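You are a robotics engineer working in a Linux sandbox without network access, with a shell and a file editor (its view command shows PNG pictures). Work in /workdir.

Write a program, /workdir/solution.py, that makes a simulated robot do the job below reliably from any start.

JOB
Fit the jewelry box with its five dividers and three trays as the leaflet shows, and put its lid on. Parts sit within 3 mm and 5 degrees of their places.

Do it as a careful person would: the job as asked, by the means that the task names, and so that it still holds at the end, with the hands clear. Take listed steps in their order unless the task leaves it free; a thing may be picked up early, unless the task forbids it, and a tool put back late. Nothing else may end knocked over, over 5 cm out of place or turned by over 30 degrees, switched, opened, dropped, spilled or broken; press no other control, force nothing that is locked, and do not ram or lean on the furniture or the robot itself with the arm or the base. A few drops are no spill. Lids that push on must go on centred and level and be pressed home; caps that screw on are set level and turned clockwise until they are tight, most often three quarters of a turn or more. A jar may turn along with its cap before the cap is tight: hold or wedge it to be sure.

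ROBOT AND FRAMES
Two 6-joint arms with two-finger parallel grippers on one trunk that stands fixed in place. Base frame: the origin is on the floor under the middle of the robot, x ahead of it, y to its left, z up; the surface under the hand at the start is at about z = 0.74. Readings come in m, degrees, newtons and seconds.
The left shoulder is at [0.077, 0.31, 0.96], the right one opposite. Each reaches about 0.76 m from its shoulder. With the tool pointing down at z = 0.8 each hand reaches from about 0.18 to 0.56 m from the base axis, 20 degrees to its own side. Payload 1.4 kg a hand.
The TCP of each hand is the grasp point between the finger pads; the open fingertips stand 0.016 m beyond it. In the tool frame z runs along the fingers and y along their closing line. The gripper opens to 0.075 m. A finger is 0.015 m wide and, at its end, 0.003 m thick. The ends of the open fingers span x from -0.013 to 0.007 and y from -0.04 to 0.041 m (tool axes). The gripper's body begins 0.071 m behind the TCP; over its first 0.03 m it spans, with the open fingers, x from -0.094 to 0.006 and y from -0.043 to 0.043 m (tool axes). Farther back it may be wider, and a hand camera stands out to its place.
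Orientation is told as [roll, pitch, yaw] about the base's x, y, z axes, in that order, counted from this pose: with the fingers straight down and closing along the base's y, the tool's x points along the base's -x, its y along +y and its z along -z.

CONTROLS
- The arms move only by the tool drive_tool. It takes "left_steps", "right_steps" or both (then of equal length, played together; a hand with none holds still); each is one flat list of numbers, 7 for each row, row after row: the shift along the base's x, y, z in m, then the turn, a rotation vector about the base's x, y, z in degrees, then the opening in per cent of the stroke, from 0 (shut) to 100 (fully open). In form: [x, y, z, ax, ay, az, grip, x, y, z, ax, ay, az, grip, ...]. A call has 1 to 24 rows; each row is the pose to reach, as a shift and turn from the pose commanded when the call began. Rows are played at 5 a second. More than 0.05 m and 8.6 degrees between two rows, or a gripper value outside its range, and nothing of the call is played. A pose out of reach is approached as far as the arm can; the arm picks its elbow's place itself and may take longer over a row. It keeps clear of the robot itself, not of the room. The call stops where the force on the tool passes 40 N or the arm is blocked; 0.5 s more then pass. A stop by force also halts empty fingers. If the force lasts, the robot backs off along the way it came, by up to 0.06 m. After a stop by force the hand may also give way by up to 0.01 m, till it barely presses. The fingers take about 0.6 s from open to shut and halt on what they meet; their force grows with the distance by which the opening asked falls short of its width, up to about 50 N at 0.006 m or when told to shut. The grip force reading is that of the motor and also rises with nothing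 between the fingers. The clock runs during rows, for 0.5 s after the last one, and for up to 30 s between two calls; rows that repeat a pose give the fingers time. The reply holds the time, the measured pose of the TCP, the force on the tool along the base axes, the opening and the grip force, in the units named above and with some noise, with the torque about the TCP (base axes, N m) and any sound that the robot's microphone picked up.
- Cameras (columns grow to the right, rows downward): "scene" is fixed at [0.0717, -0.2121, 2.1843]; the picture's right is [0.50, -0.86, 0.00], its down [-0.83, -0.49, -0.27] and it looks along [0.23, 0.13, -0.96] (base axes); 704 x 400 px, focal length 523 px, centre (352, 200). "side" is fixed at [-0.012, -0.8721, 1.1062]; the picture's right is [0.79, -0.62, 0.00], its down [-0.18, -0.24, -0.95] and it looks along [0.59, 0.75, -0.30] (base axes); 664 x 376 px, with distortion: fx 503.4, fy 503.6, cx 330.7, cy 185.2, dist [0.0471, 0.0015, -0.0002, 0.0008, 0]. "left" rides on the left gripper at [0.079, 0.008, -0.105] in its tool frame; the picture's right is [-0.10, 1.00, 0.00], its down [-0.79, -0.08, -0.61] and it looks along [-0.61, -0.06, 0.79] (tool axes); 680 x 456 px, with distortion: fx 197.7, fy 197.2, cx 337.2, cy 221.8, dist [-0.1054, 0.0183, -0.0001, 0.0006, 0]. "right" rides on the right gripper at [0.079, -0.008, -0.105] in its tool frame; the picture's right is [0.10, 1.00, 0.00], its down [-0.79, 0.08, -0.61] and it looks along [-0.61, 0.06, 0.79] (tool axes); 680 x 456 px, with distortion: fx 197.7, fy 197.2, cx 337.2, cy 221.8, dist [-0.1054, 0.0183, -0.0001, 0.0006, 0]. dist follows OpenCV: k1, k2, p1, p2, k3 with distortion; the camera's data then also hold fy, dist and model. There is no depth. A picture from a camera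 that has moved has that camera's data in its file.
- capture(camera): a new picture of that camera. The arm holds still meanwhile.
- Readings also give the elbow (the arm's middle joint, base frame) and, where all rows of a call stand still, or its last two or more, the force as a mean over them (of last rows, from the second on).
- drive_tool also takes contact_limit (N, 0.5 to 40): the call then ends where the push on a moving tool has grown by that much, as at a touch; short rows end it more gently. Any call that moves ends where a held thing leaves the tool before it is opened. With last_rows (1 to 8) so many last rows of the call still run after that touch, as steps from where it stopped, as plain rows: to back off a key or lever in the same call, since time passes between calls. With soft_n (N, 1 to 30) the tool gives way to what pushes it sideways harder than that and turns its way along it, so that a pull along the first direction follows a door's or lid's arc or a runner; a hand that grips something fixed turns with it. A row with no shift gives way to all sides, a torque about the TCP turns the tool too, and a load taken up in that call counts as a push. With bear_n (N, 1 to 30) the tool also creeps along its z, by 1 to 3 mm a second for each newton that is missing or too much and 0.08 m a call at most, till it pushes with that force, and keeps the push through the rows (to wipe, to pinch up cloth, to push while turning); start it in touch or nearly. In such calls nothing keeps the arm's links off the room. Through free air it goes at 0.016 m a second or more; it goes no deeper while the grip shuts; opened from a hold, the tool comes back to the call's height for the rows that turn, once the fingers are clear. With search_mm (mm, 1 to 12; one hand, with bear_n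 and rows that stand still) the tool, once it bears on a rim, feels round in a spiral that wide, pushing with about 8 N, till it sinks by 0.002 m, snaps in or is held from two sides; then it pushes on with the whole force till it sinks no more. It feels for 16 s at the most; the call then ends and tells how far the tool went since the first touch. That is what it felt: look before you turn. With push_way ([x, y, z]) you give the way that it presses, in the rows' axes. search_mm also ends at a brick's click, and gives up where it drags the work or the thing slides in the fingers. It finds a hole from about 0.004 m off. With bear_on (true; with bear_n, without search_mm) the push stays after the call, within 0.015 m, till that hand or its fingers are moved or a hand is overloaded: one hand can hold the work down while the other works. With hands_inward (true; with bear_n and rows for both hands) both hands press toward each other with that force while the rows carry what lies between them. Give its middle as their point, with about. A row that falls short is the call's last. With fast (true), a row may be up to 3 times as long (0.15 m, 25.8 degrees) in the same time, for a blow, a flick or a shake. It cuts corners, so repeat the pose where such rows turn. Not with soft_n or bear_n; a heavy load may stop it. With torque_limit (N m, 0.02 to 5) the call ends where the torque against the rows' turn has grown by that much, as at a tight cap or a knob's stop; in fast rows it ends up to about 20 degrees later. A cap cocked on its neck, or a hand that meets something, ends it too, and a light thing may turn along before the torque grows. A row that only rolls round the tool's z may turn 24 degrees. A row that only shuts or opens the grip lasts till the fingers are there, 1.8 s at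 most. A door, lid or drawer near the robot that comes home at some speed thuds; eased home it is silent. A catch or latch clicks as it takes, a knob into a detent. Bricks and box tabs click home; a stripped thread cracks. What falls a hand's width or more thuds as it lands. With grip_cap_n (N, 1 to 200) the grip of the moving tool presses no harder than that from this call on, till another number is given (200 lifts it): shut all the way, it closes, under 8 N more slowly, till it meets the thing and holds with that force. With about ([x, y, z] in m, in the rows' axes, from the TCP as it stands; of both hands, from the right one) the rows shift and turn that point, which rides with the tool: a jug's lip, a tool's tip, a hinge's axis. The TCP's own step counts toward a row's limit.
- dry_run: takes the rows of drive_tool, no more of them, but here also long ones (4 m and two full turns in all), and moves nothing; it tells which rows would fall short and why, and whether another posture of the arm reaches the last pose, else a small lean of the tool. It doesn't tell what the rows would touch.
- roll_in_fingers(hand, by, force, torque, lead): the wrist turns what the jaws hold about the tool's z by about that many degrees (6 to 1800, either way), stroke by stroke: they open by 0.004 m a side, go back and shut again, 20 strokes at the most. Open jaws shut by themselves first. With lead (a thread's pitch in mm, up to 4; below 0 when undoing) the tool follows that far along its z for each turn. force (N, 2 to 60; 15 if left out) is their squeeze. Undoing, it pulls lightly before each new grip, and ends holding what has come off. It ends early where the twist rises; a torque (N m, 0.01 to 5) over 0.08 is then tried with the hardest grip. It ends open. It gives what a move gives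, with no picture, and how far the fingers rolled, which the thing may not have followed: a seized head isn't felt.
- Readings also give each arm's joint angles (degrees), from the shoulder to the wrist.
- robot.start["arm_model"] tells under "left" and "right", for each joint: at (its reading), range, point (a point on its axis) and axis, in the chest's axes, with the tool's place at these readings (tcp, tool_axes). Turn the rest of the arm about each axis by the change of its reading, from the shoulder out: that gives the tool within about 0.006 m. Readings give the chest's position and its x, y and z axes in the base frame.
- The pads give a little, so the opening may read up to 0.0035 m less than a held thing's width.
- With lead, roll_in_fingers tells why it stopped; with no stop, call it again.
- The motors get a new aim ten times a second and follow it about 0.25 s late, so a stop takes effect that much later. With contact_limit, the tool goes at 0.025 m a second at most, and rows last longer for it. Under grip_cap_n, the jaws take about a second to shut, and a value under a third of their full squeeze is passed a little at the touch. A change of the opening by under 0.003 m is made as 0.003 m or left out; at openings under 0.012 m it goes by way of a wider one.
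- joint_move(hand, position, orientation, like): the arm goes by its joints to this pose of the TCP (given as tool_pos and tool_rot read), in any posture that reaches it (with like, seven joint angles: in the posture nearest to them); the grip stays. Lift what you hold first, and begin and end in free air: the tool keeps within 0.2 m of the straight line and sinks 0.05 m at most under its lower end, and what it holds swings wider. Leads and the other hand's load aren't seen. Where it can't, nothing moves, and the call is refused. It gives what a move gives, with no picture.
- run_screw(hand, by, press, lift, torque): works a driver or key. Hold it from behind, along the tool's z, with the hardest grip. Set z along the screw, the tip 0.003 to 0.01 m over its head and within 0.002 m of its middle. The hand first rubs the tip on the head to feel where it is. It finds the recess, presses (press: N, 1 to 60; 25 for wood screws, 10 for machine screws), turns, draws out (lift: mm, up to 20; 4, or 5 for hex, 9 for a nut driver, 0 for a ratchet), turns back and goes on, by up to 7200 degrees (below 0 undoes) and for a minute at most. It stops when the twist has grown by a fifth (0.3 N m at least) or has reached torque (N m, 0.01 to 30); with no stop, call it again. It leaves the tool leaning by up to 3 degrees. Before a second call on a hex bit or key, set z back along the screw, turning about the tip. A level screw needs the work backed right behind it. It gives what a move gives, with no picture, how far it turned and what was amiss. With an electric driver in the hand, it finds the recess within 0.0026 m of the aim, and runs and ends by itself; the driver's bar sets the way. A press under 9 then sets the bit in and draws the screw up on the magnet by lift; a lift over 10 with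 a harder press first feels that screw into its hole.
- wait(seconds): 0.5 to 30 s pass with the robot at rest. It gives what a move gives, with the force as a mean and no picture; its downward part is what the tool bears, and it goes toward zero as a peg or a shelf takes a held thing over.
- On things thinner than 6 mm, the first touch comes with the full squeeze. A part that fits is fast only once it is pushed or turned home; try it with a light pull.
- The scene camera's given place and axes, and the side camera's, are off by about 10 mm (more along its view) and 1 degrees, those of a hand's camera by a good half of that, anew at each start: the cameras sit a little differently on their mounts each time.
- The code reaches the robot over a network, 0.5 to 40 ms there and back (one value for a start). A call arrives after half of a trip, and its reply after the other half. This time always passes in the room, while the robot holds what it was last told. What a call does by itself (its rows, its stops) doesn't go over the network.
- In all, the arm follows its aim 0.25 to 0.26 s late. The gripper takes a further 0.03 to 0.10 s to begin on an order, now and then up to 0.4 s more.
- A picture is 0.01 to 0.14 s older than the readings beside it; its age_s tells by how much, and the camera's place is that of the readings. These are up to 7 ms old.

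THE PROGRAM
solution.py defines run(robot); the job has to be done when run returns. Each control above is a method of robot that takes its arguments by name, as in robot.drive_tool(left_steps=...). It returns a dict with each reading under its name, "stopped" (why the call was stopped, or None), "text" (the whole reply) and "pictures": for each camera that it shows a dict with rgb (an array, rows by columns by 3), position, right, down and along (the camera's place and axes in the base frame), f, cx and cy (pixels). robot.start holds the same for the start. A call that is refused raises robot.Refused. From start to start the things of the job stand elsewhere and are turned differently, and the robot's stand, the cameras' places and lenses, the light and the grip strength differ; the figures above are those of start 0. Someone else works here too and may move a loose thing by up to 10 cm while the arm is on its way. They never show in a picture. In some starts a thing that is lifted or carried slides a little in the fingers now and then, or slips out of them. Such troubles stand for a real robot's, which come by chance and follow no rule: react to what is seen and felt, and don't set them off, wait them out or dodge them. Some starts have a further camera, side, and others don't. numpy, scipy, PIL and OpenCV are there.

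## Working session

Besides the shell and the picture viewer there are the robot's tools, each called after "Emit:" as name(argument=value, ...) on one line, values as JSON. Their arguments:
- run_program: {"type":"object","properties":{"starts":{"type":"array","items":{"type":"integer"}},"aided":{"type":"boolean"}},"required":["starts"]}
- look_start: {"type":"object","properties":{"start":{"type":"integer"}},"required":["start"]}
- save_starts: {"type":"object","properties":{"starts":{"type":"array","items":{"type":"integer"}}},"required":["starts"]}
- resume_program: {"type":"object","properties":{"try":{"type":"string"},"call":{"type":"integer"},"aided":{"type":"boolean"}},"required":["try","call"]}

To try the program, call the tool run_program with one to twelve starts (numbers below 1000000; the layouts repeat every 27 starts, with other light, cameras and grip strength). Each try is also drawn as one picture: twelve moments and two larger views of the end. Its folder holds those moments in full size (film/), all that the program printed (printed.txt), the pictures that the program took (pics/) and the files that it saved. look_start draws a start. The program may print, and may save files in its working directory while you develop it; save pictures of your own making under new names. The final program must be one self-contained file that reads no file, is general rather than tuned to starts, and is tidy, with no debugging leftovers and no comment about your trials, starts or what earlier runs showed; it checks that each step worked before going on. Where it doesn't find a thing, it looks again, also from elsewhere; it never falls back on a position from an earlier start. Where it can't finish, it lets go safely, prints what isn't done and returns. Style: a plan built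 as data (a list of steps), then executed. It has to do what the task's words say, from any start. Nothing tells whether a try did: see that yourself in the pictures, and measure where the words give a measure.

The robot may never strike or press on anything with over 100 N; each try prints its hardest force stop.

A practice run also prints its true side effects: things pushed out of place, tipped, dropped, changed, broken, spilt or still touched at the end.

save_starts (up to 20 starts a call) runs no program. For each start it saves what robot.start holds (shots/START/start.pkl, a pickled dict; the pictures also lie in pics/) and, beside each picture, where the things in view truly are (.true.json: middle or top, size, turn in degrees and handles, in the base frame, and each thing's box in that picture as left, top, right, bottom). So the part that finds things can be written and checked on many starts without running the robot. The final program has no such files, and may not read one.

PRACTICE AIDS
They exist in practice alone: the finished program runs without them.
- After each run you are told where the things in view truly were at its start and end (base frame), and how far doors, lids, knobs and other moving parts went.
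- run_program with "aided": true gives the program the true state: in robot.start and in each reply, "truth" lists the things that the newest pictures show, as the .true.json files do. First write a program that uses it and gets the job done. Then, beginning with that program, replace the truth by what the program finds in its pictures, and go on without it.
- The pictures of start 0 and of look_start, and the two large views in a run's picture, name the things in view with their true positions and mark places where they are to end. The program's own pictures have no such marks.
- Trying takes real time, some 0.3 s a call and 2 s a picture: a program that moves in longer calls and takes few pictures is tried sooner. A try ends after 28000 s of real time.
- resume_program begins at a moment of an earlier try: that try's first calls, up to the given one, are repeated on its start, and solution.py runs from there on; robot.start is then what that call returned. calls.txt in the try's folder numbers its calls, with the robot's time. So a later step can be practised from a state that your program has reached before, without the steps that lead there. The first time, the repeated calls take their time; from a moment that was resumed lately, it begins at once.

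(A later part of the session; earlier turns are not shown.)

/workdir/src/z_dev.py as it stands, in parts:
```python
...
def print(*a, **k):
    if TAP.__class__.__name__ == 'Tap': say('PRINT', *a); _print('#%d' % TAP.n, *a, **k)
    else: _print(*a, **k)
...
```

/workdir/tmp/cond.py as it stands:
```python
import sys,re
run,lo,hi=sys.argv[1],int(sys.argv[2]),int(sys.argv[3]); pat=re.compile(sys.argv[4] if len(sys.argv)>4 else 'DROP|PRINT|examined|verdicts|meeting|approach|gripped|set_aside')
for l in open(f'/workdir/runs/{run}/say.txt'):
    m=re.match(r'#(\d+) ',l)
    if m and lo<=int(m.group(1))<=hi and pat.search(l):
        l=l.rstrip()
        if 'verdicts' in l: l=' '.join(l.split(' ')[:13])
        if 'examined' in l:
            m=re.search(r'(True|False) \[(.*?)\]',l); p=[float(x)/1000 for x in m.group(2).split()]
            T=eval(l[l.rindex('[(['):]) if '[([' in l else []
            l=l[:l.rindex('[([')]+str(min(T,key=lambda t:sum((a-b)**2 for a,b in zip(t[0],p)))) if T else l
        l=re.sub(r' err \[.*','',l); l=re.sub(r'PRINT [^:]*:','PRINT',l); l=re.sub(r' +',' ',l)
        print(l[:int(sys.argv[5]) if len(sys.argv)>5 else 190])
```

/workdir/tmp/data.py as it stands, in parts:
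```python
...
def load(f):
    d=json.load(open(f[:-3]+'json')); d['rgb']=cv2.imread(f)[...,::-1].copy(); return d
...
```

Emit:
run_program(starts=[155,156,157,158,159,160,161,162,163,164,165,166], aided=true)

```text
start 155: the program ran to its end; ended at 868 s after 874 calls; force stops 0; side effects: none; picture: runs/038_start155/film.png
truly, at the start (base frame, m): jewelry box middle [0.447, 0.097, 0.771], turned -116.0 degrees; long divider middle [0.546, 0.407, 0.763], turned -82.0 degrees; long divider middle [0.593, 0.414, 0.763], turned -82.0 degrees; short divider middle [0.403, 0.386, 0.763], turned -82.0 degrees; short divider middle [0.451, 0.393, 0.763], turned -82.0 degrees; short divider middle [0.498, 0.4, 0.763], turned -82.0 degrees; red-lined tray middle [0.446, -0.41, 0.754], turned -112.0 degrees; green-lined tray middle [0.643, 0.004, 0.749], turned 162.0 degrees; blue-lined tray middle [0.431, -0.283, 0.758], turned 78.0 degrees; jewelry box lid middle [0.658, -0.303, 0.766], turned -64.0 degrees; divider board middle [0.522, 0.404, 0.749], turned -82.0 degrees; tray board middle [0.545, -0.233, 0.744], turned -91.0 degrees
truly, at the end (base frame, m): jewelry box middle [0.401, 0.042, 0.771], turned -80.0 degrees; long divider middle [0.421, 0.046, 0.762], turned 100.0 degrees; long divider middle [0.381, 0.039, 0.762], turned 100.0 degrees; short divider middle [0.409, -0.002, 0.762], turned -170.0 degrees; short divider middle [0.401, 0.043, 0.762], turned -170.0 degrees; short divider middle [0.393, 0.087, 0.762], turned -170.0 degrees; red-lined tray middle [0.392, 0.101, 0.785], turned -80.0 degrees; green-lined tray middle [0.402, 0.041, 0.785], turned 100.0 degrees; blue-lined tray middle [0.411, -0.017, 0.785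], turned 100.0 degrees; jewelry box lid middle [0.402, 0.043, 0.814], turned 100.0 degrees; divider board middle [0.524, 0.404, 0.749], turned -82.0 degrees
#874 done
#874 end t=868 real=1273

start 156: the program ran to its end; ended at 846 s after 822 calls; force stops 0; side effects: none; picture: runs/038_start156/film.png
truly, at the start (base frame, m): jewelry box middle [0.488, 0.072, 0.771], turned -90.0 degrees; long divider middle [0.54, 0.397, 0.763], turned -101.0 degrees; long divider middle [0.588, 0.388, 0.763], turned -101.0 degrees; short divider middle [0.399, 0.425, 0.763], turned -101.0 degrees; short divider middle [0.446, 0.416, 0.763], turned -101.0 degrees; short divider middle [0.493, 0.407, 0.763], turned -101.0 degrees; red-lined tray middle [0.473, -0.412, 0.755], turned 3.0 degrees; green-lined tray middle [0.344, -0.106, 0.758], turned 74.0 degrees; blue-lined tray middle [0.411, -0.27, 0.758], turned -61.0 degrees; jewelry box lid middle [0.596, -0.22, 0.766], turned -83.0 degrees; tray board middle [0.516, -0.229, 0.744], turned -83.0 degrees; divider board middle [0.517, 0.402, 0.749], turned -101.0 degrees
truly, at the end (base frame, m): jewelry box middle [0.371, 0.046, 0.771], turned -103.0 degrees; long divider middle [0.391, 0.042, 0.762], turned 77.0 degrees; long divider middle [0.351, 0.051, 0.762], turned -103.0 degrees; short divider middle [0.362, 0.002, 0.762], turned 168.0 degrees; short divider middle [0.381, 0.091, 0.762], turned 167.0 degrees; short divider middle [0.371, 0.046, 0.762], turned 167.0 degrees; red-lined tray middle [0.385, 0.105, 0.785], turned 77.0 degrees; green-lined tray middle [0.371, 0.046, 0.785], turned 77.0 degrees; blue-lined tray middle [0.359, -0.012, 0.785], turned 77.0 degrees; jewelry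 box lid middle [0.372, 0.046, 0.814], turned -103.0 degrees; divider board middle [0.517, 0.402, 0.749], turned -101.0 degrees
#312 fit the middle short divider: the left arm stopped: stopped in row 4 (left hand): the held thing left the tool; the commanded pose is now the measured one
#822 done
#822 end t=846 real=1174

start 157: the program ran to its end; ended at 832 s after 826 calls; force stops 0; side effects: none; picture: runs/038_start157/film.png
truly, at the start (base frame, m): jewelry box middle [0.466, 0.167, 0.771], turned -78.0 degrees; long divider middle [0.55, 0.446, 0.763], turned -90.0 degrees; long divider middle [0.598, 0.446, 0.763], turned -90.0 degrees; short divider middle [0.406, 0.445, 0.763], turned -90.0 degrees; short divider middle [0.454, 0.445, 0.763], turned -90.0 degrees; short divider middle [0.502, 0.445, 0.763], turned -90.0 degrees; red-lined tray middle [0.299, -0.308, 0.749], turned 48.0 degrees; green-lined tray middle [0.462, -0.025, 0.755], turned 91.0 degrees; blue-lined tray middle [0.453, -0.177, 0.758], turned -90.0 degrees; jewelry box lid middle [0.692, -0.216, 0.766], turned -30.0 degrees; divider board middle [0.526, 0.446, 0.749], turned -90.0 degrees; tray board middle [0.535, -0.177, 0.744], turned -90.0 degrees
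truly, at the end (base frame, m): jewelry box middle [0.344, 0.116, 0.771], turned -79.0 degrees; long divider middle [0.364, 0.12, 0.762], turned -79.0 degrees; long divider middle [0.324, 0.112, 0.762], turned -79.0 degrees; short divider middle [0.352, 0.072, 0.762], turned -169.0 degrees; short divider middle [0.336, 0.16, 0.762], turned -169.0 degrees; short divider middle [0.345, 0.116, 0.762], turned 11.0 degrees; red-lined tray middle [0.333, 0.175, 0.785], turned 100.0 degrees; green-lined tray middle [0.344, 0.118, 0.785], turned 101.0 degrees; blue-lined tray middle [0.356, 0.058, 0.785], turned -79.0 degrees; jewelry box lid middle [0.345, 0.117, 0.814], turned 101.0 degrees; divider board middle [0.528, 0.446, 0.749], turned -90.0 degrees
#235 fit the right short divider: the short is not where it was
#826 done
#826 end t=832 real=1235

start 158: the program ran to its end; ended at 772 s after 792 calls; force stops 0; side effects: none; picture: runs/038_start158/film.png
truly, at the start (base frame, m): jewelry box middle [0.459, -0.041, 0.771], turned -65.0 degrees; long divider middle [0.557, 0.261, 0.763], turned -84.0 degrees; long divider middle [0.605, 0.266, 0.763], turned -84.0 degrees; short divider middle [0.414, 0.245, 0.763], turned -84.0 degrees; short divider middle [0.461, 0.25, 0.763], turned -84.0 degrees; short divider middle [0.509, 0.255, 0.763], turned -84.0 degrees; red-lined tray middle [0.632, -0.227, 0.758], turned 79.0 degrees; green-lined tray middle [0.369, -0.22, 0.758], turned -85.0 degrees; blue-lined tray middle [0.435, -0.345, 0.758], turned -95.0 degrees; jewelry box lid middle [0.633, -0.433, 0.766], turned -91.0 degrees; tray board middle [0.516, -0.352, 0.744], turned -95.0 degrees; divider board middle [0.533,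 0.258, 0.749], turned -84.0 degrees
truly, at the end (base frame, m): jewelry box middle [0.359, -0.035, 0.771], turned -101.0 degrees; long divider middle [0.379, -0.038, 0.762], turned 80.0 degrees; long divider middle [0.339, -0.031, 0.762], turned 80.0 degrees; short divider middle [0.351, -0.079, 0.762], turned 169.0 degrees; short divider middle [0.359, -0.034, 0.762], turned 169.0 degrees; short divider middle [0.367, 0.01, 0.762], turned 169.0 degrees; red-lined tray middle [0.371, 0.024, 0.785], turned 80.0 degrees; green-lined tray middle [0.36, -0.035, 0.785], turned -101.0 degrees; blue-lined tray middle [0.349, -0.093, 0.785], turned -100.0 degrees; jewelry box lid middle [0.359, -0.034, 0.814], turned -101.0 degrees; tray board middle [0.516, -0.352, 0.744], turned -95.0 degrees; divider board middle [0.534, 0.258, 0.749], turned -84.0 degrees
#17 slide the box within reach of both arms: the box is not where it was
#792 done
#792 end t=772 real=1127

start 159: the program ran to its end; ended at 788 s after 819 calls; force stops 0; side effects: none; picture: runs/038_start159/film.png
truly, at the start (base frame, m): jewelry box middle [0.466, 0.037, 0.771], turned -97.0 degrees; long divider middle [0.544, 0.347, 0.763], turned -100.0 degrees; long divider middle [0.591, 0.339, 0.763], turned -100.0 degrees; short divider middle [0.402, 0.371, 0.763], turned -100.0 degrees; short divider middle [0.449, 0.363, 0.763], turned -100.0 degrees; short divider middle [0.496, 0.355, 0.763], turned -100.0 degrees; red-lined tray middle [0.395, -0.401, 0.758], turned 178.0 degrees; green-lined tray middle [0.413, -0.119, 0.755], turned 89.0 degrees; blue-lined tray middle [0.415, -0.276, 0.758], turned -92.0 degrees; jewelry box lid middle [0.573, -0.253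, 0.766], turned 79.0 degrees; divider board middle [0.52, 0.351, 0.749], turned -100.0 degrees; tray board middle [0.497, -0.28, 0.744], turned -92.0 degrees
truly, at the end (base frame, m): jewelry box middle [0.362, 0.046, 0.771], turned -102.0 degrees; long divider middle [0.382, 0.042, 0.762], turned 78.0 degrees; long divider middle [0.342, 0.05, 0.762], turned -102.0 degrees; short divider middle [0.352, 0.002, 0.762], turned 168.0 degrees; short divider middle [0.363, 0.046, 0.762], turned 168.0 degrees; short divider middle [0.372, 0.091, 0.762], turned 168.0 degrees; red-lined tray middle [0.376, 0.104, 0.785], turned -102.0 degrees; green-lined tray middle [0.362, 0.046, 0.785], turned 78.0 degrees; blue-lined tray middle [0.35, -0.012, 0.785], turned -102.0 degrees; jewelry box lid middle [0.363, 0.046, 0.814], turned 78.0 degrees; divider board middle [0.522, 0.35, 0.749], turned -100.0 degrees; tray board middle [0.497, -0.28, 0.744], turned -92.0 degrees
#819 done
#819 end t=788 real=1115

start 160: the program ran to its end; ended at 897 s after 915 calls; force stops 0; side effects: none; picture: runs/038_start160/film.png
truly, at the start (base frame, m): jewelry box middle [0.549, 0.094, 0.771], turned -113.0 degrees; long divider middle [0.617, 0.384, 0.763], turned -90.0 degrees; long divider middle [0.665, 0.384, 0.763], turned -90.0 degrees; short divider middle [0.473, 0.385, 0.763], turned -90.0 degrees; short divider middle [0.521, 0.384, 0.763], turned -90.0 degrees; short divider middle [0.569, 0.384, 0.763], turned -90.0 degrees; red-lined tray middle [0.368, -0.313, 0.756], turned -96.0 degrees; green-lined tray middle [0.36, -0.041, 0.753], turned 86.0 degrees; blue-lined tray middle [0.45, -0.182, 0.758], turned 72.0 degrees; jewelry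 box lid middle [0.7, -0.264, 0.766], turned 27.0 degrees; tray board middle [0.548, -0.222, 0.744], turned -94.0 degrees; divider board middle [0.593, 0.384, 0.749], turned -90.0 degrees
truly, at the end (base frame, m): jewelry box middle [0.347, 0.124, 0.771], turned -102.0 degrees; long divider middle [0.367, 0.12, 0.762], turned -102.0 degrees; long divider middle [0.327, 0.128, 0.762], turned -102.0 degrees; short divider middle [0.337, 0.08, 0.762], turned 168.0 degrees; short divider middle [0.347, 0.124, 0.762], turned 168.0 degrees; short divider middle [0.356, 0.168, 0.762], turned 168.0 degrees; red-lined tray middle [0.36, 0.182, 0.785], turned -102.0 degrees; green-lined tray middle [0.347, 0.124, 0.785], turned 78.0 degrees; blue-lined tray middle [0.335, 0.066, 0.785], turned 78.0 degrees; jewelry box lid middle [0.347, 0.125, 0.814], turned 78.0 degrees; divider board middle [0.585, 0.383, 0.749], turned -90.0 degrees
#662 put the green tray in the middle: the green does not sit in its place
#915 done
#915 end t=897 real=1240

start 161: the program ran to its end; ended at 799 s after 811 calls; force stops 0; side effects: none; picture: runs/038_start161/film.png
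truly, at the start (base frame, m): jewelry box middle [0.48, 0.145, 0.771], turned -109.0 degrees; long divider middle [0.566, 0.462, 0.763], turned -92.0 degrees; long divider middle [0.614, 0.46, 0.763], turned -92.0 degrees; short divider middle [0.422, 0.467, 0.763], turned -92.0 degrees; short divider middle [0.47, 0.466, 0.763], turned -92.0 degrees; short divider middle [0.518, 0.464, 0.763], turned -92.0 degrees; red-lined tray middle [0.462, -0.182, 0.758], turned 152.0 degrees; green-lined tray middle [0.322, -0.074, 0.749], turned -174.0 degrees; blue-lined tray middle [0.572, -0.037, 0.758], turned 113.0 degrees; jewelry box lid middle [0.668, -0.206, 0.766], turned 8.0 degrees; tray board middle [0.543, -0.15, 0.744], turned -89.0 degrees; divider board middle [0.542, 0.463, 0.749], turned -92.0 degrees
truly, at the end (base frame, m): jewelry box middle [0.367, 0.118, 0.771], turned -100.0 degrees; long divider middle [0.387, 0.115, 0.762], turned -100.0 degrees; long divider middle [0.347, 0.122, 0.762], turned -100.0 degrees; short divider middle [0.358, 0.074, 0.762], turned 170.0 degrees; short divider middle [0.367, 0.118, 0.762], turned 170.0 degrees; short divider middle [0.375, 0.163, 0.762], turned 170.0 degrees; red-lined tray middle [0.377, 0.177, 0.785], turned -100.0 degrees; green-lined tray middle [0.368, 0.119, 0.785], turned 80.0 degrees; blue-lined tray middle [0.357, 0.059, 0.785], turned 80.0 degrees; jewelry box lid middle [0.367, 0.119, 0.814], turned 80.0 degrees; divider board middle [0.545, 0.463, 0.749], turned -92.0 degrees
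#811 done
#811 end t=799 real=1140

start 162: the program ran to its end; ended at 762 s after 788 calls; force stops 0; side effects: none; picture: runs/038_start162/film.png
truly, at the start (base frame, m): jewelry box middle [0.486, -0.009, 0.771], turned -102.0 degrees; long divider middle [0.557, 0.311, 0.763], turned -97.0 degrees; long divider middle [0.604, 0.306, 0.763], turned -97.0 degrees; short divider middle [0.414, 0.328, 0.763], turned -97.0 degrees; short divider middle [0.461, 0.322, 0.763], turned -97.0 degrees; short divider middle [0.509, 0.317, 0.763], turned -97.0 degrees; red-lined tray middle [0.432, -0.477, 0.756], turned -172.0 degrees; green-lined tray middle [0.54, -0.197, 0.758], turned -105.0 degrees; blue-lined tray middle [0.392, -0.286, 0.758], turned -50.0 degrees; jewelry box lid middle [0.648, -0.368, 0.766], turned 12.0 degrees; divider board middle [0.533, 0.314, 0.749], turned -97.0 degrees; tray board middle [0.52, -0.313, 0.744], turned -87.0 degrees
truly, at the end (base frame, m): jewelry box middle [0.401, -0.006, 0.771], turned -101.0 degrees; long divider middle [0.421, -0.01, 0.762], turned 78.0 degrees; long divider middle [0.381, -0.002, 0.762], turned -102.0 degrees; short divider middle [0.391, -0.05, 0.762], turned 169.0 degrees; short divider middle [0.401, -0.006, 0.762], turned 169.0 degrees; short divider middle [0.41, 0.038, 0.762], turned 169.0 degrees; red-lined tray middle [0.413, 0.053, 0.785], turned -101.0 degrees; green-lined tray middle [0.402, -0.006, 0.785], turned -101.0 degrees; blue-lined tray middle [0.389, -0.065, 0.785], turned 79.0 degrees; jewelry box lid middle [0.402, -0.006, 0.814], turned 79.0 degrees; tray board middle [0.52, -0.313, 0.744], turned -87.0 degrees; divider board middle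 [0.535, 0.314, 0.749], turned -97.0 degrees
#788 done
#788 end t=762 real=1073

start 163: the program ran to its end; ended at 908 s after 915 calls; force stops 0; side effects: none; picture: runs/038_start163/film.png
truly, at the start (base frame, m): jewelry box middle [0.503, 0.11, 0.771], turned -72.0 degrees; long divider middle [0.594, 0.389, 0.763], turned -92.0 degrees; long divider middle [0.642, 0.387, 0.763], turned -92.0 degrees; short divider middle [0.45, 0.395, 0.763], turned -92.0 degrees; short divider middle [0.498, 0.393, 0.763], turned -92.0 degrees; short divider middle [0.546, 0.391, 0.763], turned -92.0 degrees; red-lined tray middle [0.545, -0.28, 0.758], turned 35.0 degrees; green-lined tray middle [0.683, 0.01, 0.749], turned -117.0 degrees; blue-lined tray middle [0.471, -0.121, 0.758], turned 48.0 degrees; jewelry box lid middle [0.706, -0.259, 0.766], turned 78.0 degrees; tray board middle [0.579, -0.215, 0.744], turned -92.0 degrees; divider board middle [0.57, 0.39, 0.749], turned -92.0 degrees
truly, at the end (base frame, m): jewelry box middle [0.395, 0.057, 0.771], turned -80.0 degrees; long divider middle [0.415, 0.061, 0.762], turned -80.0 degrees; long divider middle [0.375, 0.054, 0.762], turned -80.0 degrees; short divider middle [0.403, 0.013, 0.762], turned -170.0 degrees; short divider middle [0.395, 0.057, 0.762], turned -170.0 degrees; short divider middle [0.387, 0.102, 0.762], turned -170.0 degrees; red-lined tray middle [0.384, 0.114, 0.785], turned 100.0 degrees; green-lined tray middle [0.395, 0.057, 0.785], turned -80.0 degrees; blue-lined tray middle [0.406, -0.001, 0.785], turned 100.0 degrees; jewelry box lid middle [0.394, 0.058, 0.814], turned 100.0 degrees; divider board middle [0.571, 0.39, 0.749], turned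 -92.0 degrees
#683 put the green tray in the middle: the green does not sit in its place
#915 done
#915 end t=908 real=1227

start 164: the program ran to its end; ended at 810 s after 841 calls; force stops 0; side effects: none; picture: runs/038_start164/film.png
truly, at the start (base frame, m): jewelry box middle [0.514, 0.123, 0.771], turned -97.0 degrees; long divider middle [0.542, 0.443, 0.763], turned -104.0 degrees; long divider middle [0.588, 0.431, 0.763], turned -104.0 degrees; short divider middle [0.402, 0.477, 0.763], turned -104.0 degrees; short divider middle [0.448, 0.465, 0.763], turned -104.0 degrees; short divider middle [0.495, 0.454, 0.763], turned -104.0 degrees; red-lined tray middle [0.319, 0.011, 0.754], turned 88.0 degrees; green-lined tray middle [0.347, -0.091, 0.757], turned -65.0 degrees; blue-lined tray middle [0.562, -0.108, 0.758], turned 162.0 degrees; jewelry box lid middle [0.386, -0.319, 0.764], turned -111.0 degrees; tray board middle [0.507, -0.162, 0.744], turned -93.0 degrees; divider board middle [0.518, 0.448, 0.749], turned -104.0 degrees
truly, at the end (base frame, m): jewelry box middle [0.367, 0.092, 0.771], turned -90.0 degrees; long divider middle [0.388, 0.092, 0.762], turned 90.0 degrees; long divider middle [0.347, 0.093, 0.762], turned 90.0 degrees; short divider middle [0.367, 0.047, 0.762], turned 180.0 degrees; short divider middle [0.368, 0.093, 0.762], turned 180.0 degrees; short divider middle [0.368, 0.138, 0.762], turned 180.0 degrees; red-lined tray middle [0.367, 0.151, 0.785], turned -91.0 degrees; green-lined tray middle [0.367, 0.093, 0.785], turned -91.0 degrees; blue-lined tray middle [0.366, 0.034, 0.785], turned -90.0 degrees; jewelry box lid middle [0.368, 0.092, 0.814], turned -90.0 degrees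; divider board middle [0.52, 0.448, 0.749], turned -104.0 degrees
#841 done
#841 end t=810 real=1125

start 165: the program ran to its end; ended at 806 s after 817 calls; force stops 0; side effects: none; picture: runs/038_start165/film.png
truly, at the start (base frame, m): jewelry box middle [0.455, 0.001, 0.771], turned -109.0 degrees; long divider middle [0.54, 0.309, 0.763], turned -92.0 degrees; long divider middle [0.588, 0.307, 0.763], turned -92.0 degrees; short divider middle [0.396, 0.313, 0.763], turned -92.0 degrees; short divider middle [0.444, 0.311, 0.763], turned -92.0 degrees; short divider middle [0.492, 0.31, 0.763], turned -92.0 degrees; red-lined tray middle [0.333, -0.467, 0.756], turned -180.0 degrees; green-lined tray middle [0.355, -0.231, 0.758], turned 130.0 degrees; blue-lined tray middle [0.413, -0.346, 0.758], turned -85.0 degrees; jewelry box lid middle [0.597, -0.353, 0.766], turned 11.0 degrees; tray board middle [0.495, -0.34, 0.744], turned -85.0 degrees; divider board middle [0.516, 0.309, 0.749], turned -92.0 degrees
truly, at the end (base frame, m): jewelry box middle [0.396, 0.019, 0.771], turned -78.0 degrees; long divider middle [0.417, 0.023, 0.762], turned 101.0 degrees; long divider middle [0.376, 0.015, 0.762], turned -78.0 degrees; short divider middle [0.406, -0.025, 0.762], turned -168.0 degrees; short divider middle [0.397, 0.02, 0.762], turned -168.0 degrees; short divider middle [0.388, 0.064, 0.762], turned -168.0 degrees; red-lined tray middle [0.386, 0.076, 0.785], turned -78.0 degrees; green-lined tray middle [0.396, 0.019, 0.785], turned -79.0 degrees; blue-lined tray middle [0.408, -0.039, 0.785], turned -78.0 degrees; jewelry box lid middle [0.396, 0.02, 0.814], turned 101.0 degrees; tray board middle [0.495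, -0.34, 0.744], turned -85.0 degrees; divider board middle [0.517, 0.309, 0.749], turned -92.0 degrees
#817 done
#817 end t=806 real=1190

start 166: the program ran to its end; ended at 847 s after 825 calls; force stops 0; side effects: none; picture: runs/038_start166/film.png
truly, at the start (base frame, m): jewelry box middle [0.485, 0.013, 0.771], turned -76.0 degrees; long divider middle [0.546, 0.294, 0.763], turned -95.0 degrees; long divider middle [0.593, 0.29, 0.763], turned -95.0 degrees; short divider middle [0.402, 0.305, 0.763], turned -95.0 degrees; short divider middle [0.45, 0.302, 0.763], turned -95.0 degrees; short divider middle [0.498, 0.298, 0.763], turned -95.0 degrees; red-lined tray middle [0.433, -0.412, 0.758], turned 165.0 degrees; green-lined tray middle [0.294, -0.125, 0.749], turned -29.0 degrees; blue-lined tray middle [0.432, -0.286, 0.758], turned -90.0 degrees; jewelry box lid middle [0.603, -0.244, 0.766], turned 82.0 degrees; divider board middle [0.522, 0.296, 0.749], turned -95.0 degrees; tray board middle [0.514, -0.285, 0.744], turned -90.0 degrees
truly, at the end (base frame, m): jewelry box middle [0.361, 0.044, 0.771], turned -99.0 degrees; long divider middle [0.381, 0.042, 0.762], turned 81.0 degrees; long divider middle [0.34, 0.048, 0.762], turned 80.0 degrees; short divider middle [0.353, 0.0, 0.762], turned 171.0 degrees; short divider middle [0.361, 0.045, 0.762], turned 171.0 degrees; short divider middle [0.369, 0.089, 0.762], turned 170.0 degrees; red-lined tray middle [0.371, 0.103, 0.785], turned -99.0 degrees; green-lined tray middle [0.361, 0.044, 0.785], turned -100.0 degrees; blue-lined tray middle [0.351, -0.015, 0.785], turned -99.0 degrees; jewelry box lid middle [0.361, 0.045, 0.814], turned 81.0 degrees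; divider board middle [0.523, 0.296, 0.749], turned -95.0 degrees; tray board middle [0.514, -0.285, 0.744], turned -90.0 degrees
#825 done
#825 end t=847 real=1166
```

```bash
cd /workdir; cp -r src tmp/src_038; cat > tmp/t_fin.py <<'E'
import pickle,glob,sys,numpy as np
np.set_printoptions(precision=1,suppress=True,linewidth=200)
A=[]
for f in sorted(sum((glob.glob(f'/workdir/runs/{r}_*/log.pkl') for r in sys.argv[1:]),[])):
    L=pickle.load(open(f,'rb')); seen={}
    for n,k,x in L[-150:]:
        t=x.get('truth'); t=t['things'] if isinstance(t,dict) else t or []
        b=[y for y in t if y['name']=='jewelry box']
        if not b: continue
        b=b[0]; a=np.radians(b['yaw']%180-180); R=np.array([[np.cos(a),np.sin(a)],[-np.sin(a),np.cos(a)]])
        for y in t:
            nm=y['name'].split('-')[0]
            if nm in('red','green','blue','jewelry box lid'): seen[nm]=np.r_[R@np.subtract(y['centre'],b['centre'])[:2]*1000,(y['yaw']-b['yaw']+90)%180-90]
    print(f.split('/')[-2],*[f'{k[-4:]}{seen[k]}' for k in ('red','green','blue','jewelry box lid') if k in seen])
E
python tmp/t_fin.py 038 037; python tmp/cond.py 038_start160 590 740 'watch|PRINT|truth|lower|approach' 210; python tmp/cond.py 038_start163 640 690 'watch|PRINT|truth|lower|approach' 210
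```

```text
037_start143 red[-60.   0.   0.] reen[1. 1. 0.] blue[60. -0.  0.]  lid[0. 1. 0.]
037_start144 red[-60.2  -0.5   0. ] reen[0. 0. 0.] blue[58.2  0.1  0. ]  lid[-1.2  0.8  0. ]
037_start145 red[-59.9   0.5   0. ] reen[1.  0.2 0. ] blue[60.6  0.7  0. ]  lid[-0.2  1.   0. ]
037_start146 red[-59.7   1.4   0. ] reen[ 0.8 -1.2  0. ] blue[58.7 -1.2  0. ]  lid[-0.2 -1.   0. ]
037_start147 red[-21.4   0.5   1. ] reen[1.2 0.8 1. ] blue[306.5 -53.9 -15. ]  lid[327.  100.2 -23. ]
037_start148 red[-59.4  -0.4   0. ] reen[-0.2  1.   0. ] blue[59.4  0.4  0. ]  lid[0. 0. 1.]
037_start149 red[-59.8   1.4   0. ] reen[-0.8  1.2  0. ] blue[59.2  0.7  0. ]  lid[-1.   0.2  0. ]
037_start150 red[-59.2  -0.7   0. ] reen[-0.2 -1.   0. ] blue[60.  -0.5  0. ]  lid[0. 0. 0.]
037_start151 red[-58.9   0.8   0. ] reen[-1.  -0.2  0. ] blue[60.6  0.7  0. ]  lid[-0.2  1.   0. ]
037_start152 red[-59.   2.   0.] reen[-1.  0. -1.] blue[59.  1.  0.]  lid[0. 0. 0.]
037_start153 red[-58.5   1.2  -1. ] reen[ 0.7 -1.2  0. ] blue[59.4 -1.4  0. ]  lid[0. 0. 0.]
037_start154 red[-58.2  -0.1   0. ] reen[0. 0. 0.] blue[58.2  0.1  0. ]  lid[0. 0. 0.]
038_start155 red[-59.7   1.4   0. ] reen[1.2 0.8 0. ] blue[59.8 -0.4  0. ]  lid[-0.8  1.2  0. ]
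038_start156 red[-60.6   0.4   0. ] reen[0. 0. 0.] blue[59.2  1.4  0. ]  lid[-0.2  1.   0. ]
038_start157 red[-60.    0.5  -1. ] reen[-2.   0.4  0. ] blue[59.2  0.7  0. ]  lid[-0.8  1.2  0. ]
038_start158 red[-60.2   0.5   1. ] reen[-0.2  1.   0. ] blue[58.8  1.3  1. ]  lid[-1.  -0.2  0. ]
038_start159 red[-59.6   1.6   0. ] reen[0. 0. 0.] blue[59.2  0.3  0. ]  lid[-0.2  1.   0. ]
038_start160 red[-59.4   0.7   0. ] reen[0. 0. 0.] blue[59.2  0.3  0. ]  lid[-1.  -0.2  0. ]
038_start161 red[-59.8  -0.4   0. ] reen[-1.2  0.8  0. ] blue[59.8  0.4  0. ]  lid[-1.  -0.2  0. ]
038_start162 red[-60.2   0.5   0. ] reen[-0.2  1.   0. ] blue[60.2 -0.5  0. ]  lid[-0.2  1.   0. ]
038_start163 red[-58.   -0.9   0. ] reen[0. 0. 0.] blue[59.   0.8  0. ]  lid[-1.2 -0.8  0. ]
038_start164 red[-59.   0.  -1.] reen[-1.  0. -1.] blue[58. -1.  0.]  lid[0. 1. 0.]
038_start165 red[-57.8   2.1   0. ] reen[ 0.  0. -1.] blue[59.2 -0.3  0. ]  lid[-1.   0.2 -1. ]
038_start166 red[-59.8   0.6   0. ] reen[ 0.  0. -1.] blue[59.8 -0.6  0. ]  lid[-1.  -0.2  0. ]
#595 watch L:green 0.85/383/s1 R:box 0.85/335/s0 L:box 0.84/204/s3 R:green 0.98/39/s0 rel [ 1.9 0.1 35.1 0.4 -0.1 -0.1] ERR [-0.4 -0.4 0.1]
#602 watch L:green 0.81/385/s1 R:box 0.83/335/s0 L:box 0.84/196/s1 R:green 0.96/63/s0 rel [ 1.3 -0. 29.7 -0.2 0.3 0.4] ERR [ 0. -0.2 -0.3]
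#611 lower False 9 1.6,-2.8,25.2|0.2 f1.9 ; 1.4,-2.4,24.2|0.1 f3.5 ; 1.6,-2.3,23.7|0.1 f3.4 ; 1.9,-2.0,24.0|0.1 f2.1 ; 2.1,-1.4,23.2|-0.3 f3.5 ; 2.2,-1.1,23.2|-0.3 f2.6 ; 1.5,-0.7,22.4|-0.0 f4.2 F [0.8 0.2 4.5]
#614 watch L:green 0.45/387/s8>0.80/385/s11 R:box 0.90/333/s0 L:box 0.90/218/s0 R:green 0.96/101/s8 rel [ 1.5 -2.1 22.1 -3.9 0.1 -0.4] ERR [ 0. -0.7 0.1]
#626 watch L:green 0.54/378/s20>0.87/377/s7 R:box 0.85/339/s1 L:box 0.83/203/s0 R:green 0.92/31/s2 rel [ 2.9 1.5 33.2 2.7 -0.1 0. ] ERR [-0.3 0.4 0.2]
#631 watch L:green 0.82/386/s1 R:box 0.86/337/s0 L:box 0.84/196/s1 R:green 0.98/78/s2 rel [ 2.8 2. 29.4 2. 0.5 0.3] ERR [-1.3 0.8 0.4]
#638 lower True 7 2.1,2.6,28.0|0.4 f-0.7 ; 2.0,1.0,26.6|0.4 f-0.7 ; 2.2,0.2,25.3|0.4 f0.0 ; 2.8,-0.1,24.8|-0.1 f0.5 ; 2.4,-0.4,24.2|-0.2 f-0.5 ; 3.1,-0.8,22.5|-0.3 f0.8 ; 2.5,-0.2,20.3|-0.1 f0.0 F [0.6 0.1 0.5]
#641 watch L:green 0.84/414/s0 R:box 0.92/334/s0 L:box 0.93/241/s0 R:green 0.95/67/s1 rel [ 2.7 -0.5 20.5 0.3 0.1 -0.2] ERR [-0.9 0.8 0.5]
#645 lower True 4 2.6,-0.7,18.2|0.0 f0.5 ; 1.8,-0.8,16.8|0.2 f-0.2 ; 2.7,-1.1,15.6|0.0 f-1.3 ; 2.7,0.1,14.5|0.0 f-0.7 F [ 0. 0.9 -0.2]
#653 lower False 6 0.9,-0.1,1.1|-0.1 f1.0 ; 0.6,0.4,-0.2|0.0 f4.7 F [-3. 1.5 5.2]
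#656 watch L:green 0.88/329/s0 L:box 0.76/392/s0>0.77/393/s0 R:box 0.83/364/s0 R:green 0.93/101/s1 rel [ 1.2 0.8 0. -0.2 -0.3 0. ] ERR [-0.1 0.7 0. ]
#662 watch L:green 0.95/422/s1 R:box 0.82/388/s1 L:box 0.90/411/s6 R:green 0.96/143/s1 rel [ 2.5 0. 0. -0.5 -0.2 -0.2] ERR [0.9 0.9 0. ]
#662 PRINT the green does not sit in its place
#665 approach green left pitch 10 roll 0 w 6.0 cost 0.0 [350.5 117.8 776. ] 77
#694 watch L:green 0.77/395/s0>0.81/395/s0 R:box 0.91/366/s0 L:box 0.81/182/s1 R:green 0.97/81/s1 rel [ 1.3 -0. 49.1 -0.1 -0.6 0.3] ERR [-0.3 0.7 0.1]
#705 watch L:green 0.89/359/s1 R:box 0.91/352/s0 L:box 0.84/195/s0 R:green 0.92/111/s1 rel [ 2.7 0.5 34.9 0.4 0.3 0.1] ERR [-0.7 0.8 -0.1]
#712 watch L:green 0.80/371/s1>0.86/371/s0 R:box 0.90/350/s0 R:green 0.91/149/s2 L:box 0.84/192/s1 rel [ 2.2 -0.2 28.3 0.3 0.5 0.2] ERR [-0.2 0.4 0.3]
#718 lower True 6 1.4,0.4,26.6|0.2 f0.1 ; 2.9,0.4,26.0|0.1 f-0.2 ; 2.5,0.3,24.7|0.1 f-0.7 ; 2.8,0.4,22.8|0.1 f-0.2 ; 2.6,-0.1,21.4|-0.0 f0.2 ; 2.8,-0.6,19.6|-0.0 f-0.3 F [0.3 0. 0.1]
#721 watch L:green 0.84/401/s1 R:box 0.96/357/s0 L:box 0.93/238/s1 R:green 0.94/139/s1 rel [ 2.5 -0.2 19.9 0.1 0.2 -0. ] ERR [-0.9 0.1 -0.1]
#725 lower True 4 2.8,0.1,19.1|-0.0 f1.1 ; 2.5,-0.5,17.0|-0.1 f0.8 ; 2.4,0.0,15.8|-0.0 f0.2 ; 1.5,-0.2,14.9|-0.0 f0.4 F [-0.1 -0.3 0.8]
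#733 lower False 6 -0.0,-0.5,0.1|-0.0 f1.5 ; 1.0,-0.7,-0.4|-0.2 f7.5 F [1.5 0.6 7.9]
#736 watch L:green 0.83/331/s0 R:box 0.96/364/s0 L:box 0.83/390/s1 R:green 0.86/139/s2 rel [ 0.7 -0.2 0.2 -0.1 -0.2 0.1] ERR [0.2 0.8 0.2]
#641 lower True 3 3.2,-0.1,17.4|0.2 f-0.2 ; 2.7,0.2,16.1|0.3 f0.5 ; 2.6,0.2,14.7|0.2 f0.0 F [-0.3 -0.3 1. ]
#645 lower False 2 2.2,0.8,8.0|-0.1 f1.3 ; 3.2,0.9,7.4|-0.2 f4.8 F [-3.4 0. 5.8]
#648 watch L:green 0.98/114/s0 R:box 0.95/424/s0 L:box 0.95/355/s1 R:green 0.91/116/s0 rel [ 3.5 1.1 8. 0.3 -0.8 -0.2] ERR [-0.1 0.6 0. ]
#649 lower True 0 F [-2. -1.3 2.4]
#652 lower False 3 6.5,1.0,6.4|-0.3 f2.2 ; 6.1,0.8,5.7|-0.3 f4.7 F [ 0.2 -1.8 5.7]
#655 watch L:green 1.00/106/s0 R:box 0.90/422/s0 L:box 0.84/365/s1 R:green 0.79/115/s1>0.77/115/s0 rel [ 7.1 0.8 5.4 0.1 -1.4 -0.3] ERR [0.5 1. 0.4]
#657 lower True 0 F [0.4 0.3 0.2]
#665 lower False 8 2.3,1.1,0.3|-0.0 f2.2 ; 2.2,1.2,-0.1|-0.0 f4.5 F [-2.3 -1.4 5.5]
#668 watch L:green 1.00/60/s0 R:box 0.96/449/s1 L:box 0.97/354/s0 R:green 0.82/122/s1 rel [ 2.2 1.4 0.3 0.2 -0.4 0. ] ERR [0.8 1.6 0.3]
#669 lower True 0 F [ 1.5 -1.9 -2.5]
#674 lower False 5 0.1,-0.3,0.6|-0.0 f3.1 ; 0.1,0.6,0.2|0.0 f4.5 F [-3.5 -1.7 5.5]
#677 watch L:green 1.00/60/s0 R:box 0.96/449/s4 L:box 0.96/354/s0 R:green 0.82/119/s0 rel [ 1.7 1.1 0.1 0.4 -0.1 0.4] ERR [0.2 0.3 0.1]
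#683 watch R:box 0.61/485/s4>0.96/481/s0 L:box 0.95/485/s1 L:green 0.95/243/s1 R:green 0.87/134/s1 rel [ 2.4 1.1 -0. 0.6 -0.2 0.5] ERR [-0.1 0.4 -0. ]
#683 PRINT the green does not sit in its place
#686 approach green left pitch 10 roll 0 w 6.0 cost 0.0 [392.9 48.1 776.5] 101
```

```bash
cd /workdir; cat src/d_spot.py; cat build.py; python build.py >/dev/null; awk 'length>120 {print FILENAME": "FNR": "length}' src/[a-h]*.py | wc -l; cat tmp/x_drop.py; python -m pyflakes tmp/main.py 2>&1 | head
```

```text
# ---------------------------------------------------------------- finding things from afar

CELL = 2.5 * MM
WORKSPACE = np.array([[0.17, -0.74], [0.86, 0.74]])

# How surfaces look from above against the table: least and greatest lightness, warmth and greenness.
LOOKS = {
    "dark wood": ((-4, 0.4, -0.6), (-0.4, 1.9, 0.05)),
    "pale wood": ((0.38, -0.15, -0.35), (2.2, 0.9, 0.2)),
    "lath": ((-0.4, -0.45, -0.35), (2.2, 0.9, 0.2)),    # also has to be narrow, and lighter than what lies beside it
    "red wood": ((-1.5, 0.6, -1.2), (0.8, 2.6, 0.5)),
    "red": ((-3, 1.0, -2.5), (-0.4, 3.5, -0.65)),
    "green": ((-3, -1.0, 0.4), (-0.3, 0.6, 2.5)),
    "blue": ((-3, -3.5, -1.6), (-0.3, -1.05, -0.2)),
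    "board": ((-1.5, -1.1, -0.2), (0.6, -0.26, 0.22)),
    "table": ((-1.5, -0.22, -0.2), (0.6, 0.2, 0.2)),
    "wood": ((-4, 0.35, -2.5), (1.5, 3.5, 0.5)),
}


def patch(length, width, x=0, y=0):
    return x, y, length, width


BOARD_RIM = [("board", 1, patch(280, 320), patch(230, 270)), ("table", -1, patch(280, 320), patch(230, 270)),
             ("board", -1, patch(320, 360), patch(282, 322))]

# For each kind of thing the height at which its pattern is drawn, and its parts: (look, weight, patch, hole in it).
PATTERNS = {
    "box": (0.035, [("dark wood", 0.5, patch(204, 144), patch(180, 120)), ("wood", 0.5, patch(180, 120), None),
                    ("dark wood", -0.9, patch(250, 190), patch(208, 148))]),
    "lid": (0.020, [("pale wood", 0.7, patch(196, 136), patch(80, 40)), ("dark wood", 0.3, patch(50, 12), None),
                    ("pale wood", -0.7, patch(230, 170), patch(208, 148)), ("pale wood", -0.3, patch(50, 12), None)]),
    "board": (0.009, BOARD_RIM),
    "rack": (0.009, BOARD_RIM + [("lath", 0.5, patch(12, 170, x), None) for x in both(34.5)]),
    **{colour: (0.014, [(colour, 0.4, patch(44, 44, 0, 28), None), (colour, 0.4, patch(44, 44, 0, -28), None),
                        ("red wood", 0.2, patch(60, 118), patch(50, 108)),
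                        (colour, -0.8, patch(84, 142), patch(62, 120))])
       for colour in TRAYS},
    **{kind: (0.034, [("lath", 0.35, patch(length, 6), None), ("pale wood", 0.15, patch(length, 6), None),
                      ("lath", 0.5, patch(length - 4, 6), patch(0.7 * length, 8)),
                      ("lath", -0.7, patch(length, 48), patch(length, 32)),
                      ("lath", -0.6, patch(length + 56, 8), patch(length + 8, 8)),
                      ("pale wood", -0.7, patch(length, 110), patch(length, 32))])
       for kind, length in (("long", 182), ("short", 122))},
}
ENOUGH = {"board": 0.2, "rack": 0.3, "lid": 0.48}


def plan_view(view, height, region=WORKSPACE):
    """The picture's features laid onto a level plane, and where the picture shows that plane."""
    x, y = np.meshgrid(*(np.arange(a, b, CELL) for a, b in region.T), indexing="ij")
    points = apply(inv(view.camera.T), np.dstack([x, y, np.full_like(x, TABLE + height)]))
    pixels = view.pixels(points)
    return sample(view.features, pixels), view.shows(pixels) & (unit(points)[..., 2] > 0.35)


def table_colour(view):
    features, shown = plan_view(view, 0, np.array([[0.2, -0.55], [0.7, 0.55]]))
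    return np.median(features[shown], axis=0)


def likeness(features, look):
    low, high = np.array(LOOKS[look], np.float32)
    alike = (np.minimum(features - low, high - features) / np.float32([0.5, 0.4, 0.25]) + 0.5).clip(0, 1).prod(-1)
    if look == "lath":
        disc = cv2.getStructuringElement(cv2.MORPH_ELLIPSE, (15, 15))
        alike *= (2 * cv2.morphologyEx(features[..., 0], cv2.MORPH_TOPHAT, disc) - 0.4).clip(0, 1)
    return alike


def stencil(area, hole, yaw, half):
    x, y = np.mgrid[-half:half + 1, -half:half + 1] * CELL / MM
    cos, sin = np.cos(yaw * DEG), np.sin(yaw * DEG)
    u, v = x * cos + y * sin, y * cos - x * sin

    def inside(cx, cy, length, width):
        return (np.minimum(length / 2 - abs(u - cx), width / 2 - abs(v - cy)) * MM / CELL + 0.5).clip(0, 1)
    mask = inside(*area) * (1 - inside(*hole) if hole else 1)
    return (mask / mask.sum()).astype(np.float32)


def spot(view, pattern, count=10):
    """The best matches of a pattern in a view: (score, level pose at the pattern's height)."""
    height, parts = pattern
    features, shown = plan_view(view, height)
    maps = {look: likeness(features - view.white, look) * shown.astype(np.float32) for look, *_ in parts}
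    half = int(max(np.hypot(area[2], area[3]) for _, _, area, _ in parts) / 2 * MM / CELL) + 1
    yaws = np.arange(0, 180, 4.0)
    scores = np.array([sum(cv2.filter2D(maps[look], -1, sum(weight * stencil(area, hole, yaw, half)
                                                            for name, weight, area, hole in parts if name == look),
                                        borderType=cv2.BORDER_CONSTANT) for look in maps) for yaw in yaws])
    found, best = [], scores.max(0)
    for _ in range(count):
        i, j = np.unravel_index(best.argmax(), best.shape)
        k = scores[:, i, j].argmax()
        a, b, c = scores[[k - 1, k, (k + 1) % len(yaws)], i, j]
        yaw = yaws[k] + 2 * (a - c) / min(a - 2 * b + c, -1e-9)
        found.append((b, flat(*(WORKSPACE[0] + np.array([i, j]) * CELL), TABLE + height, yaw)))
        taken = stencil(patch(1.3 * parts[0][2][2], 2 * max(parts[0][2][3], 24)), None, yaw, 2 * half)
        mark = np.zeros_like(best)
        mark[i, j] = 1
        best[cv2.filter2D(mark, -1, taken / taken.max(), borderType=cv2.BORDER_CONSTANT) > 0.5] = -1
    return found


import sys,glob
def text(): return ''.join(open(f).read() for f in sorted(glob.glob('/workdir/src/[a-y]_*.py'))).rstrip()+'\n'
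if __name__=='__main__':
    t=text(); open('/workdir/tmp/main.py','w').write(t)
    if len(sys.argv)>1:
        if sys.argv[1]=='dev': t+='\n'+open('/workdir/src/z_dev.py').read()
        for f in sys.argv[2:]: t+='\n'+open(f).read()
        open('/workdir/solution.py','w').write(t)
    print(len(t.splitlines()),'lines')
7
DROP = {'long': 0.25, 'short': 0.25, 'red': 0.5, 'green': 0.5, 'blue': 0.5, 'lid': 0.7}
_seat = Worker.seat; DROPPED = set(); RNG = np.random.default_rng()
def seat(s, arm, place, drift):
    t = arm.held
    if t.kind.name in DROP and t not in DROPPED and RNG.random() < DROP[t.kind.name]:
        DROPPED.add(t)
        goal = s.box.T @ shift(z=hover_height(t.kind)) @ place @ inv(t.local)
        aims = arm.sweep(goal, s.clear_height())
        k = int(RNG.uniform(0.0, 1.0) ** 2 * len(aims))
        if s.clearance(arm, aims) < ARMS_APART: s.park(s.other(arm))
        if k: arm.play(aims[:k])
        P = arm.tool.T @ turn('x', RNG.uniform(-12, 12)) @ turn('y', RNG.uniform(-10, 10))
        if arm.margin(P) > 1: arm.glide(P)
        say('DROP', t.kind.name, k, 'of', len(aims), 'at', t.T[:3, 3] / MM)
        arm.set_opening(min(arm.width + 0.012, STROKE)); arm.draw(0.03 * UP - 0.02 * arm.outward(arm.tool.T), 0.02); arm.set_opening(0)
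        raise Trouble('dropped on purpose')
    DROPPED.add(t)
    return _seat(s, arm, place, drift)
Worker.seat = seat
python3.13: No module named pyflakes
```

```bash
cd /workdir; awk 'length>120 {print FILENAME": "FNR": "$0}' src/[a-h]*.py; python - <<'E'
import ast,re,collections
s=open('/workdir/tmp/main.py').read(); t=ast.parse(s)
names=collections.Counter(re.findall(r'[A-Za-z_]\w*',s))
for n in ast.walk(t):
    if isinstance(n,(ast.FunctionDef,ast.ClassDef)) and names[n.name]<2: print('unused',n.name)
    if isinstance(n,ast.Assign):
        for x in ast.walk(n.targets[0]):
            if isinstance(x,ast.Name) and names[x.id]<2: print('unused var',x.id)
            if isinstance(x,ast.Attribute) and names[x.attr]<2: print('unused attr',x.attr)
    if isinstance(n,ast.FunctionDef):
        used={x.id for x in ast.walk(n) if isinstance(x,ast.Name) and isinstance(x.ctx,ast.Load)}
        for x in ast.walk(n):
            if isinstance(x,ast.Name) and isinstance(x.ctx,ast.Store) and x.id not in used and x.id!='_': print('unused local',n.name,x.id)
        for a in n.args.args:
            if a.arg not in used and a.arg!='self': print('unused arg',n.name,a.arg)
top={n.name for n in t.body if isinstance(n,ast.FunctionDef)}
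for n in ast.walk(t):
    if isinstance(n,ast.FunctionDef):
        for x in ast.walk(n):
            if (isinstance(x,ast.Name) and isinstance(x.ctx,ast.Store) and x.id in top): print('shadow',n.name,x.id)
            if isinstance(x,ast.arg) and x.arg in top: print('shadow arg',n.name,x.arg)
E
```

```text
src/c_vision.py: 261:     starts = guesses(view, edges, expected, doubt) if around is None else [around] + guesses(view, edges, around, doubt / 9)
src/g_cell.py: 114:         Where the fit is poor, the search is widened; a view that is only to confirm a plainer one has to deny it flatly.
src/g_cell.py: 145:             floor[(abs(apply(inv(board.T), points)[:, :2]) < board.shape.hi[0, :2] - 0.012).all(1)] = TABLE + BOARD[2][1] * MM
src/g_cell.py: 313:         verdicts = [(evidence, S) for evidence, agreement, S in verdicts if agreement > 0.65 and self.is_vacant(thing, S)]
src/h_work.py: 157:         for arm, name, x, y in ((left, "long", 0, 20.5), (left, "short", 45, 0), (right, "red", -60, 0), (right, "lid", 0, 0)):
src/h_work.py: 211:             found = [(grasp.cost + self.strain(grasp.arm, [grasp.taking(site), shift(z=0.04) @ grasp.taking(site)]), grasp)
src/h_work.py: 329:             if sight is self.box and thing.kind.name == "lid" and gap(thing.shape, thing.T, arm.tool.T[None, :3, 3]) < 0:
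unused run
unused attr dilate
shadow spans gap
shadow visible_edges distance
shadow edge_offsets line
shadow calibrate attempt
shadow post distance
shadow enter attempt
shadow sink attempt
```

```bash
cd /workdir; grep -n "gap(" src/[a-h]*.py | grep -v ball_gap | grep -v trunk_gap | cut -c1-170
```

```text
src/f_things.py:121:def gap(shape, T, points):
src/g_cell.py:197:        within = gap(other.shape, other.level(), T[None, :3, 3]) < 8 * MM
src/g_cell.py:273:        by_box = gap(self.box.shape, self.box.T, footprint(thing.shape, T)) < 0.01
src/h_work.py:93:        back = UP if gap(self.box.shape, self.box.T, footprint(thing.shape, thing.T)) < 0 else -arm.tool.T[:3, 2]
src/h_work.py:171:                gaps = [gap(self.box.shape, moved(start, way * t), points) for t in np.linspace(0, 1, 6)]
src/h_work.py:243:            if any(gap(shape, S, points) < least for shape, S, least in obstacles):
src/h_work.py:246:                if gap(board.shape, board.T, points) < 0.012:
src/h_work.py:308:                    and gap(box.shape, box.T, P[None, :3, 3]) > 0.02
src/h_work.py:329:            if sight is self.box and thing.kind.name == "lid" and gap(thing.shape, thing.T, arm.tool.T[None, :3, 3]) < 0:
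src/h_work.py:431:        if gap(self.box.shape, self.box.T, footprint(part.shape, part.T)) < 0:
```

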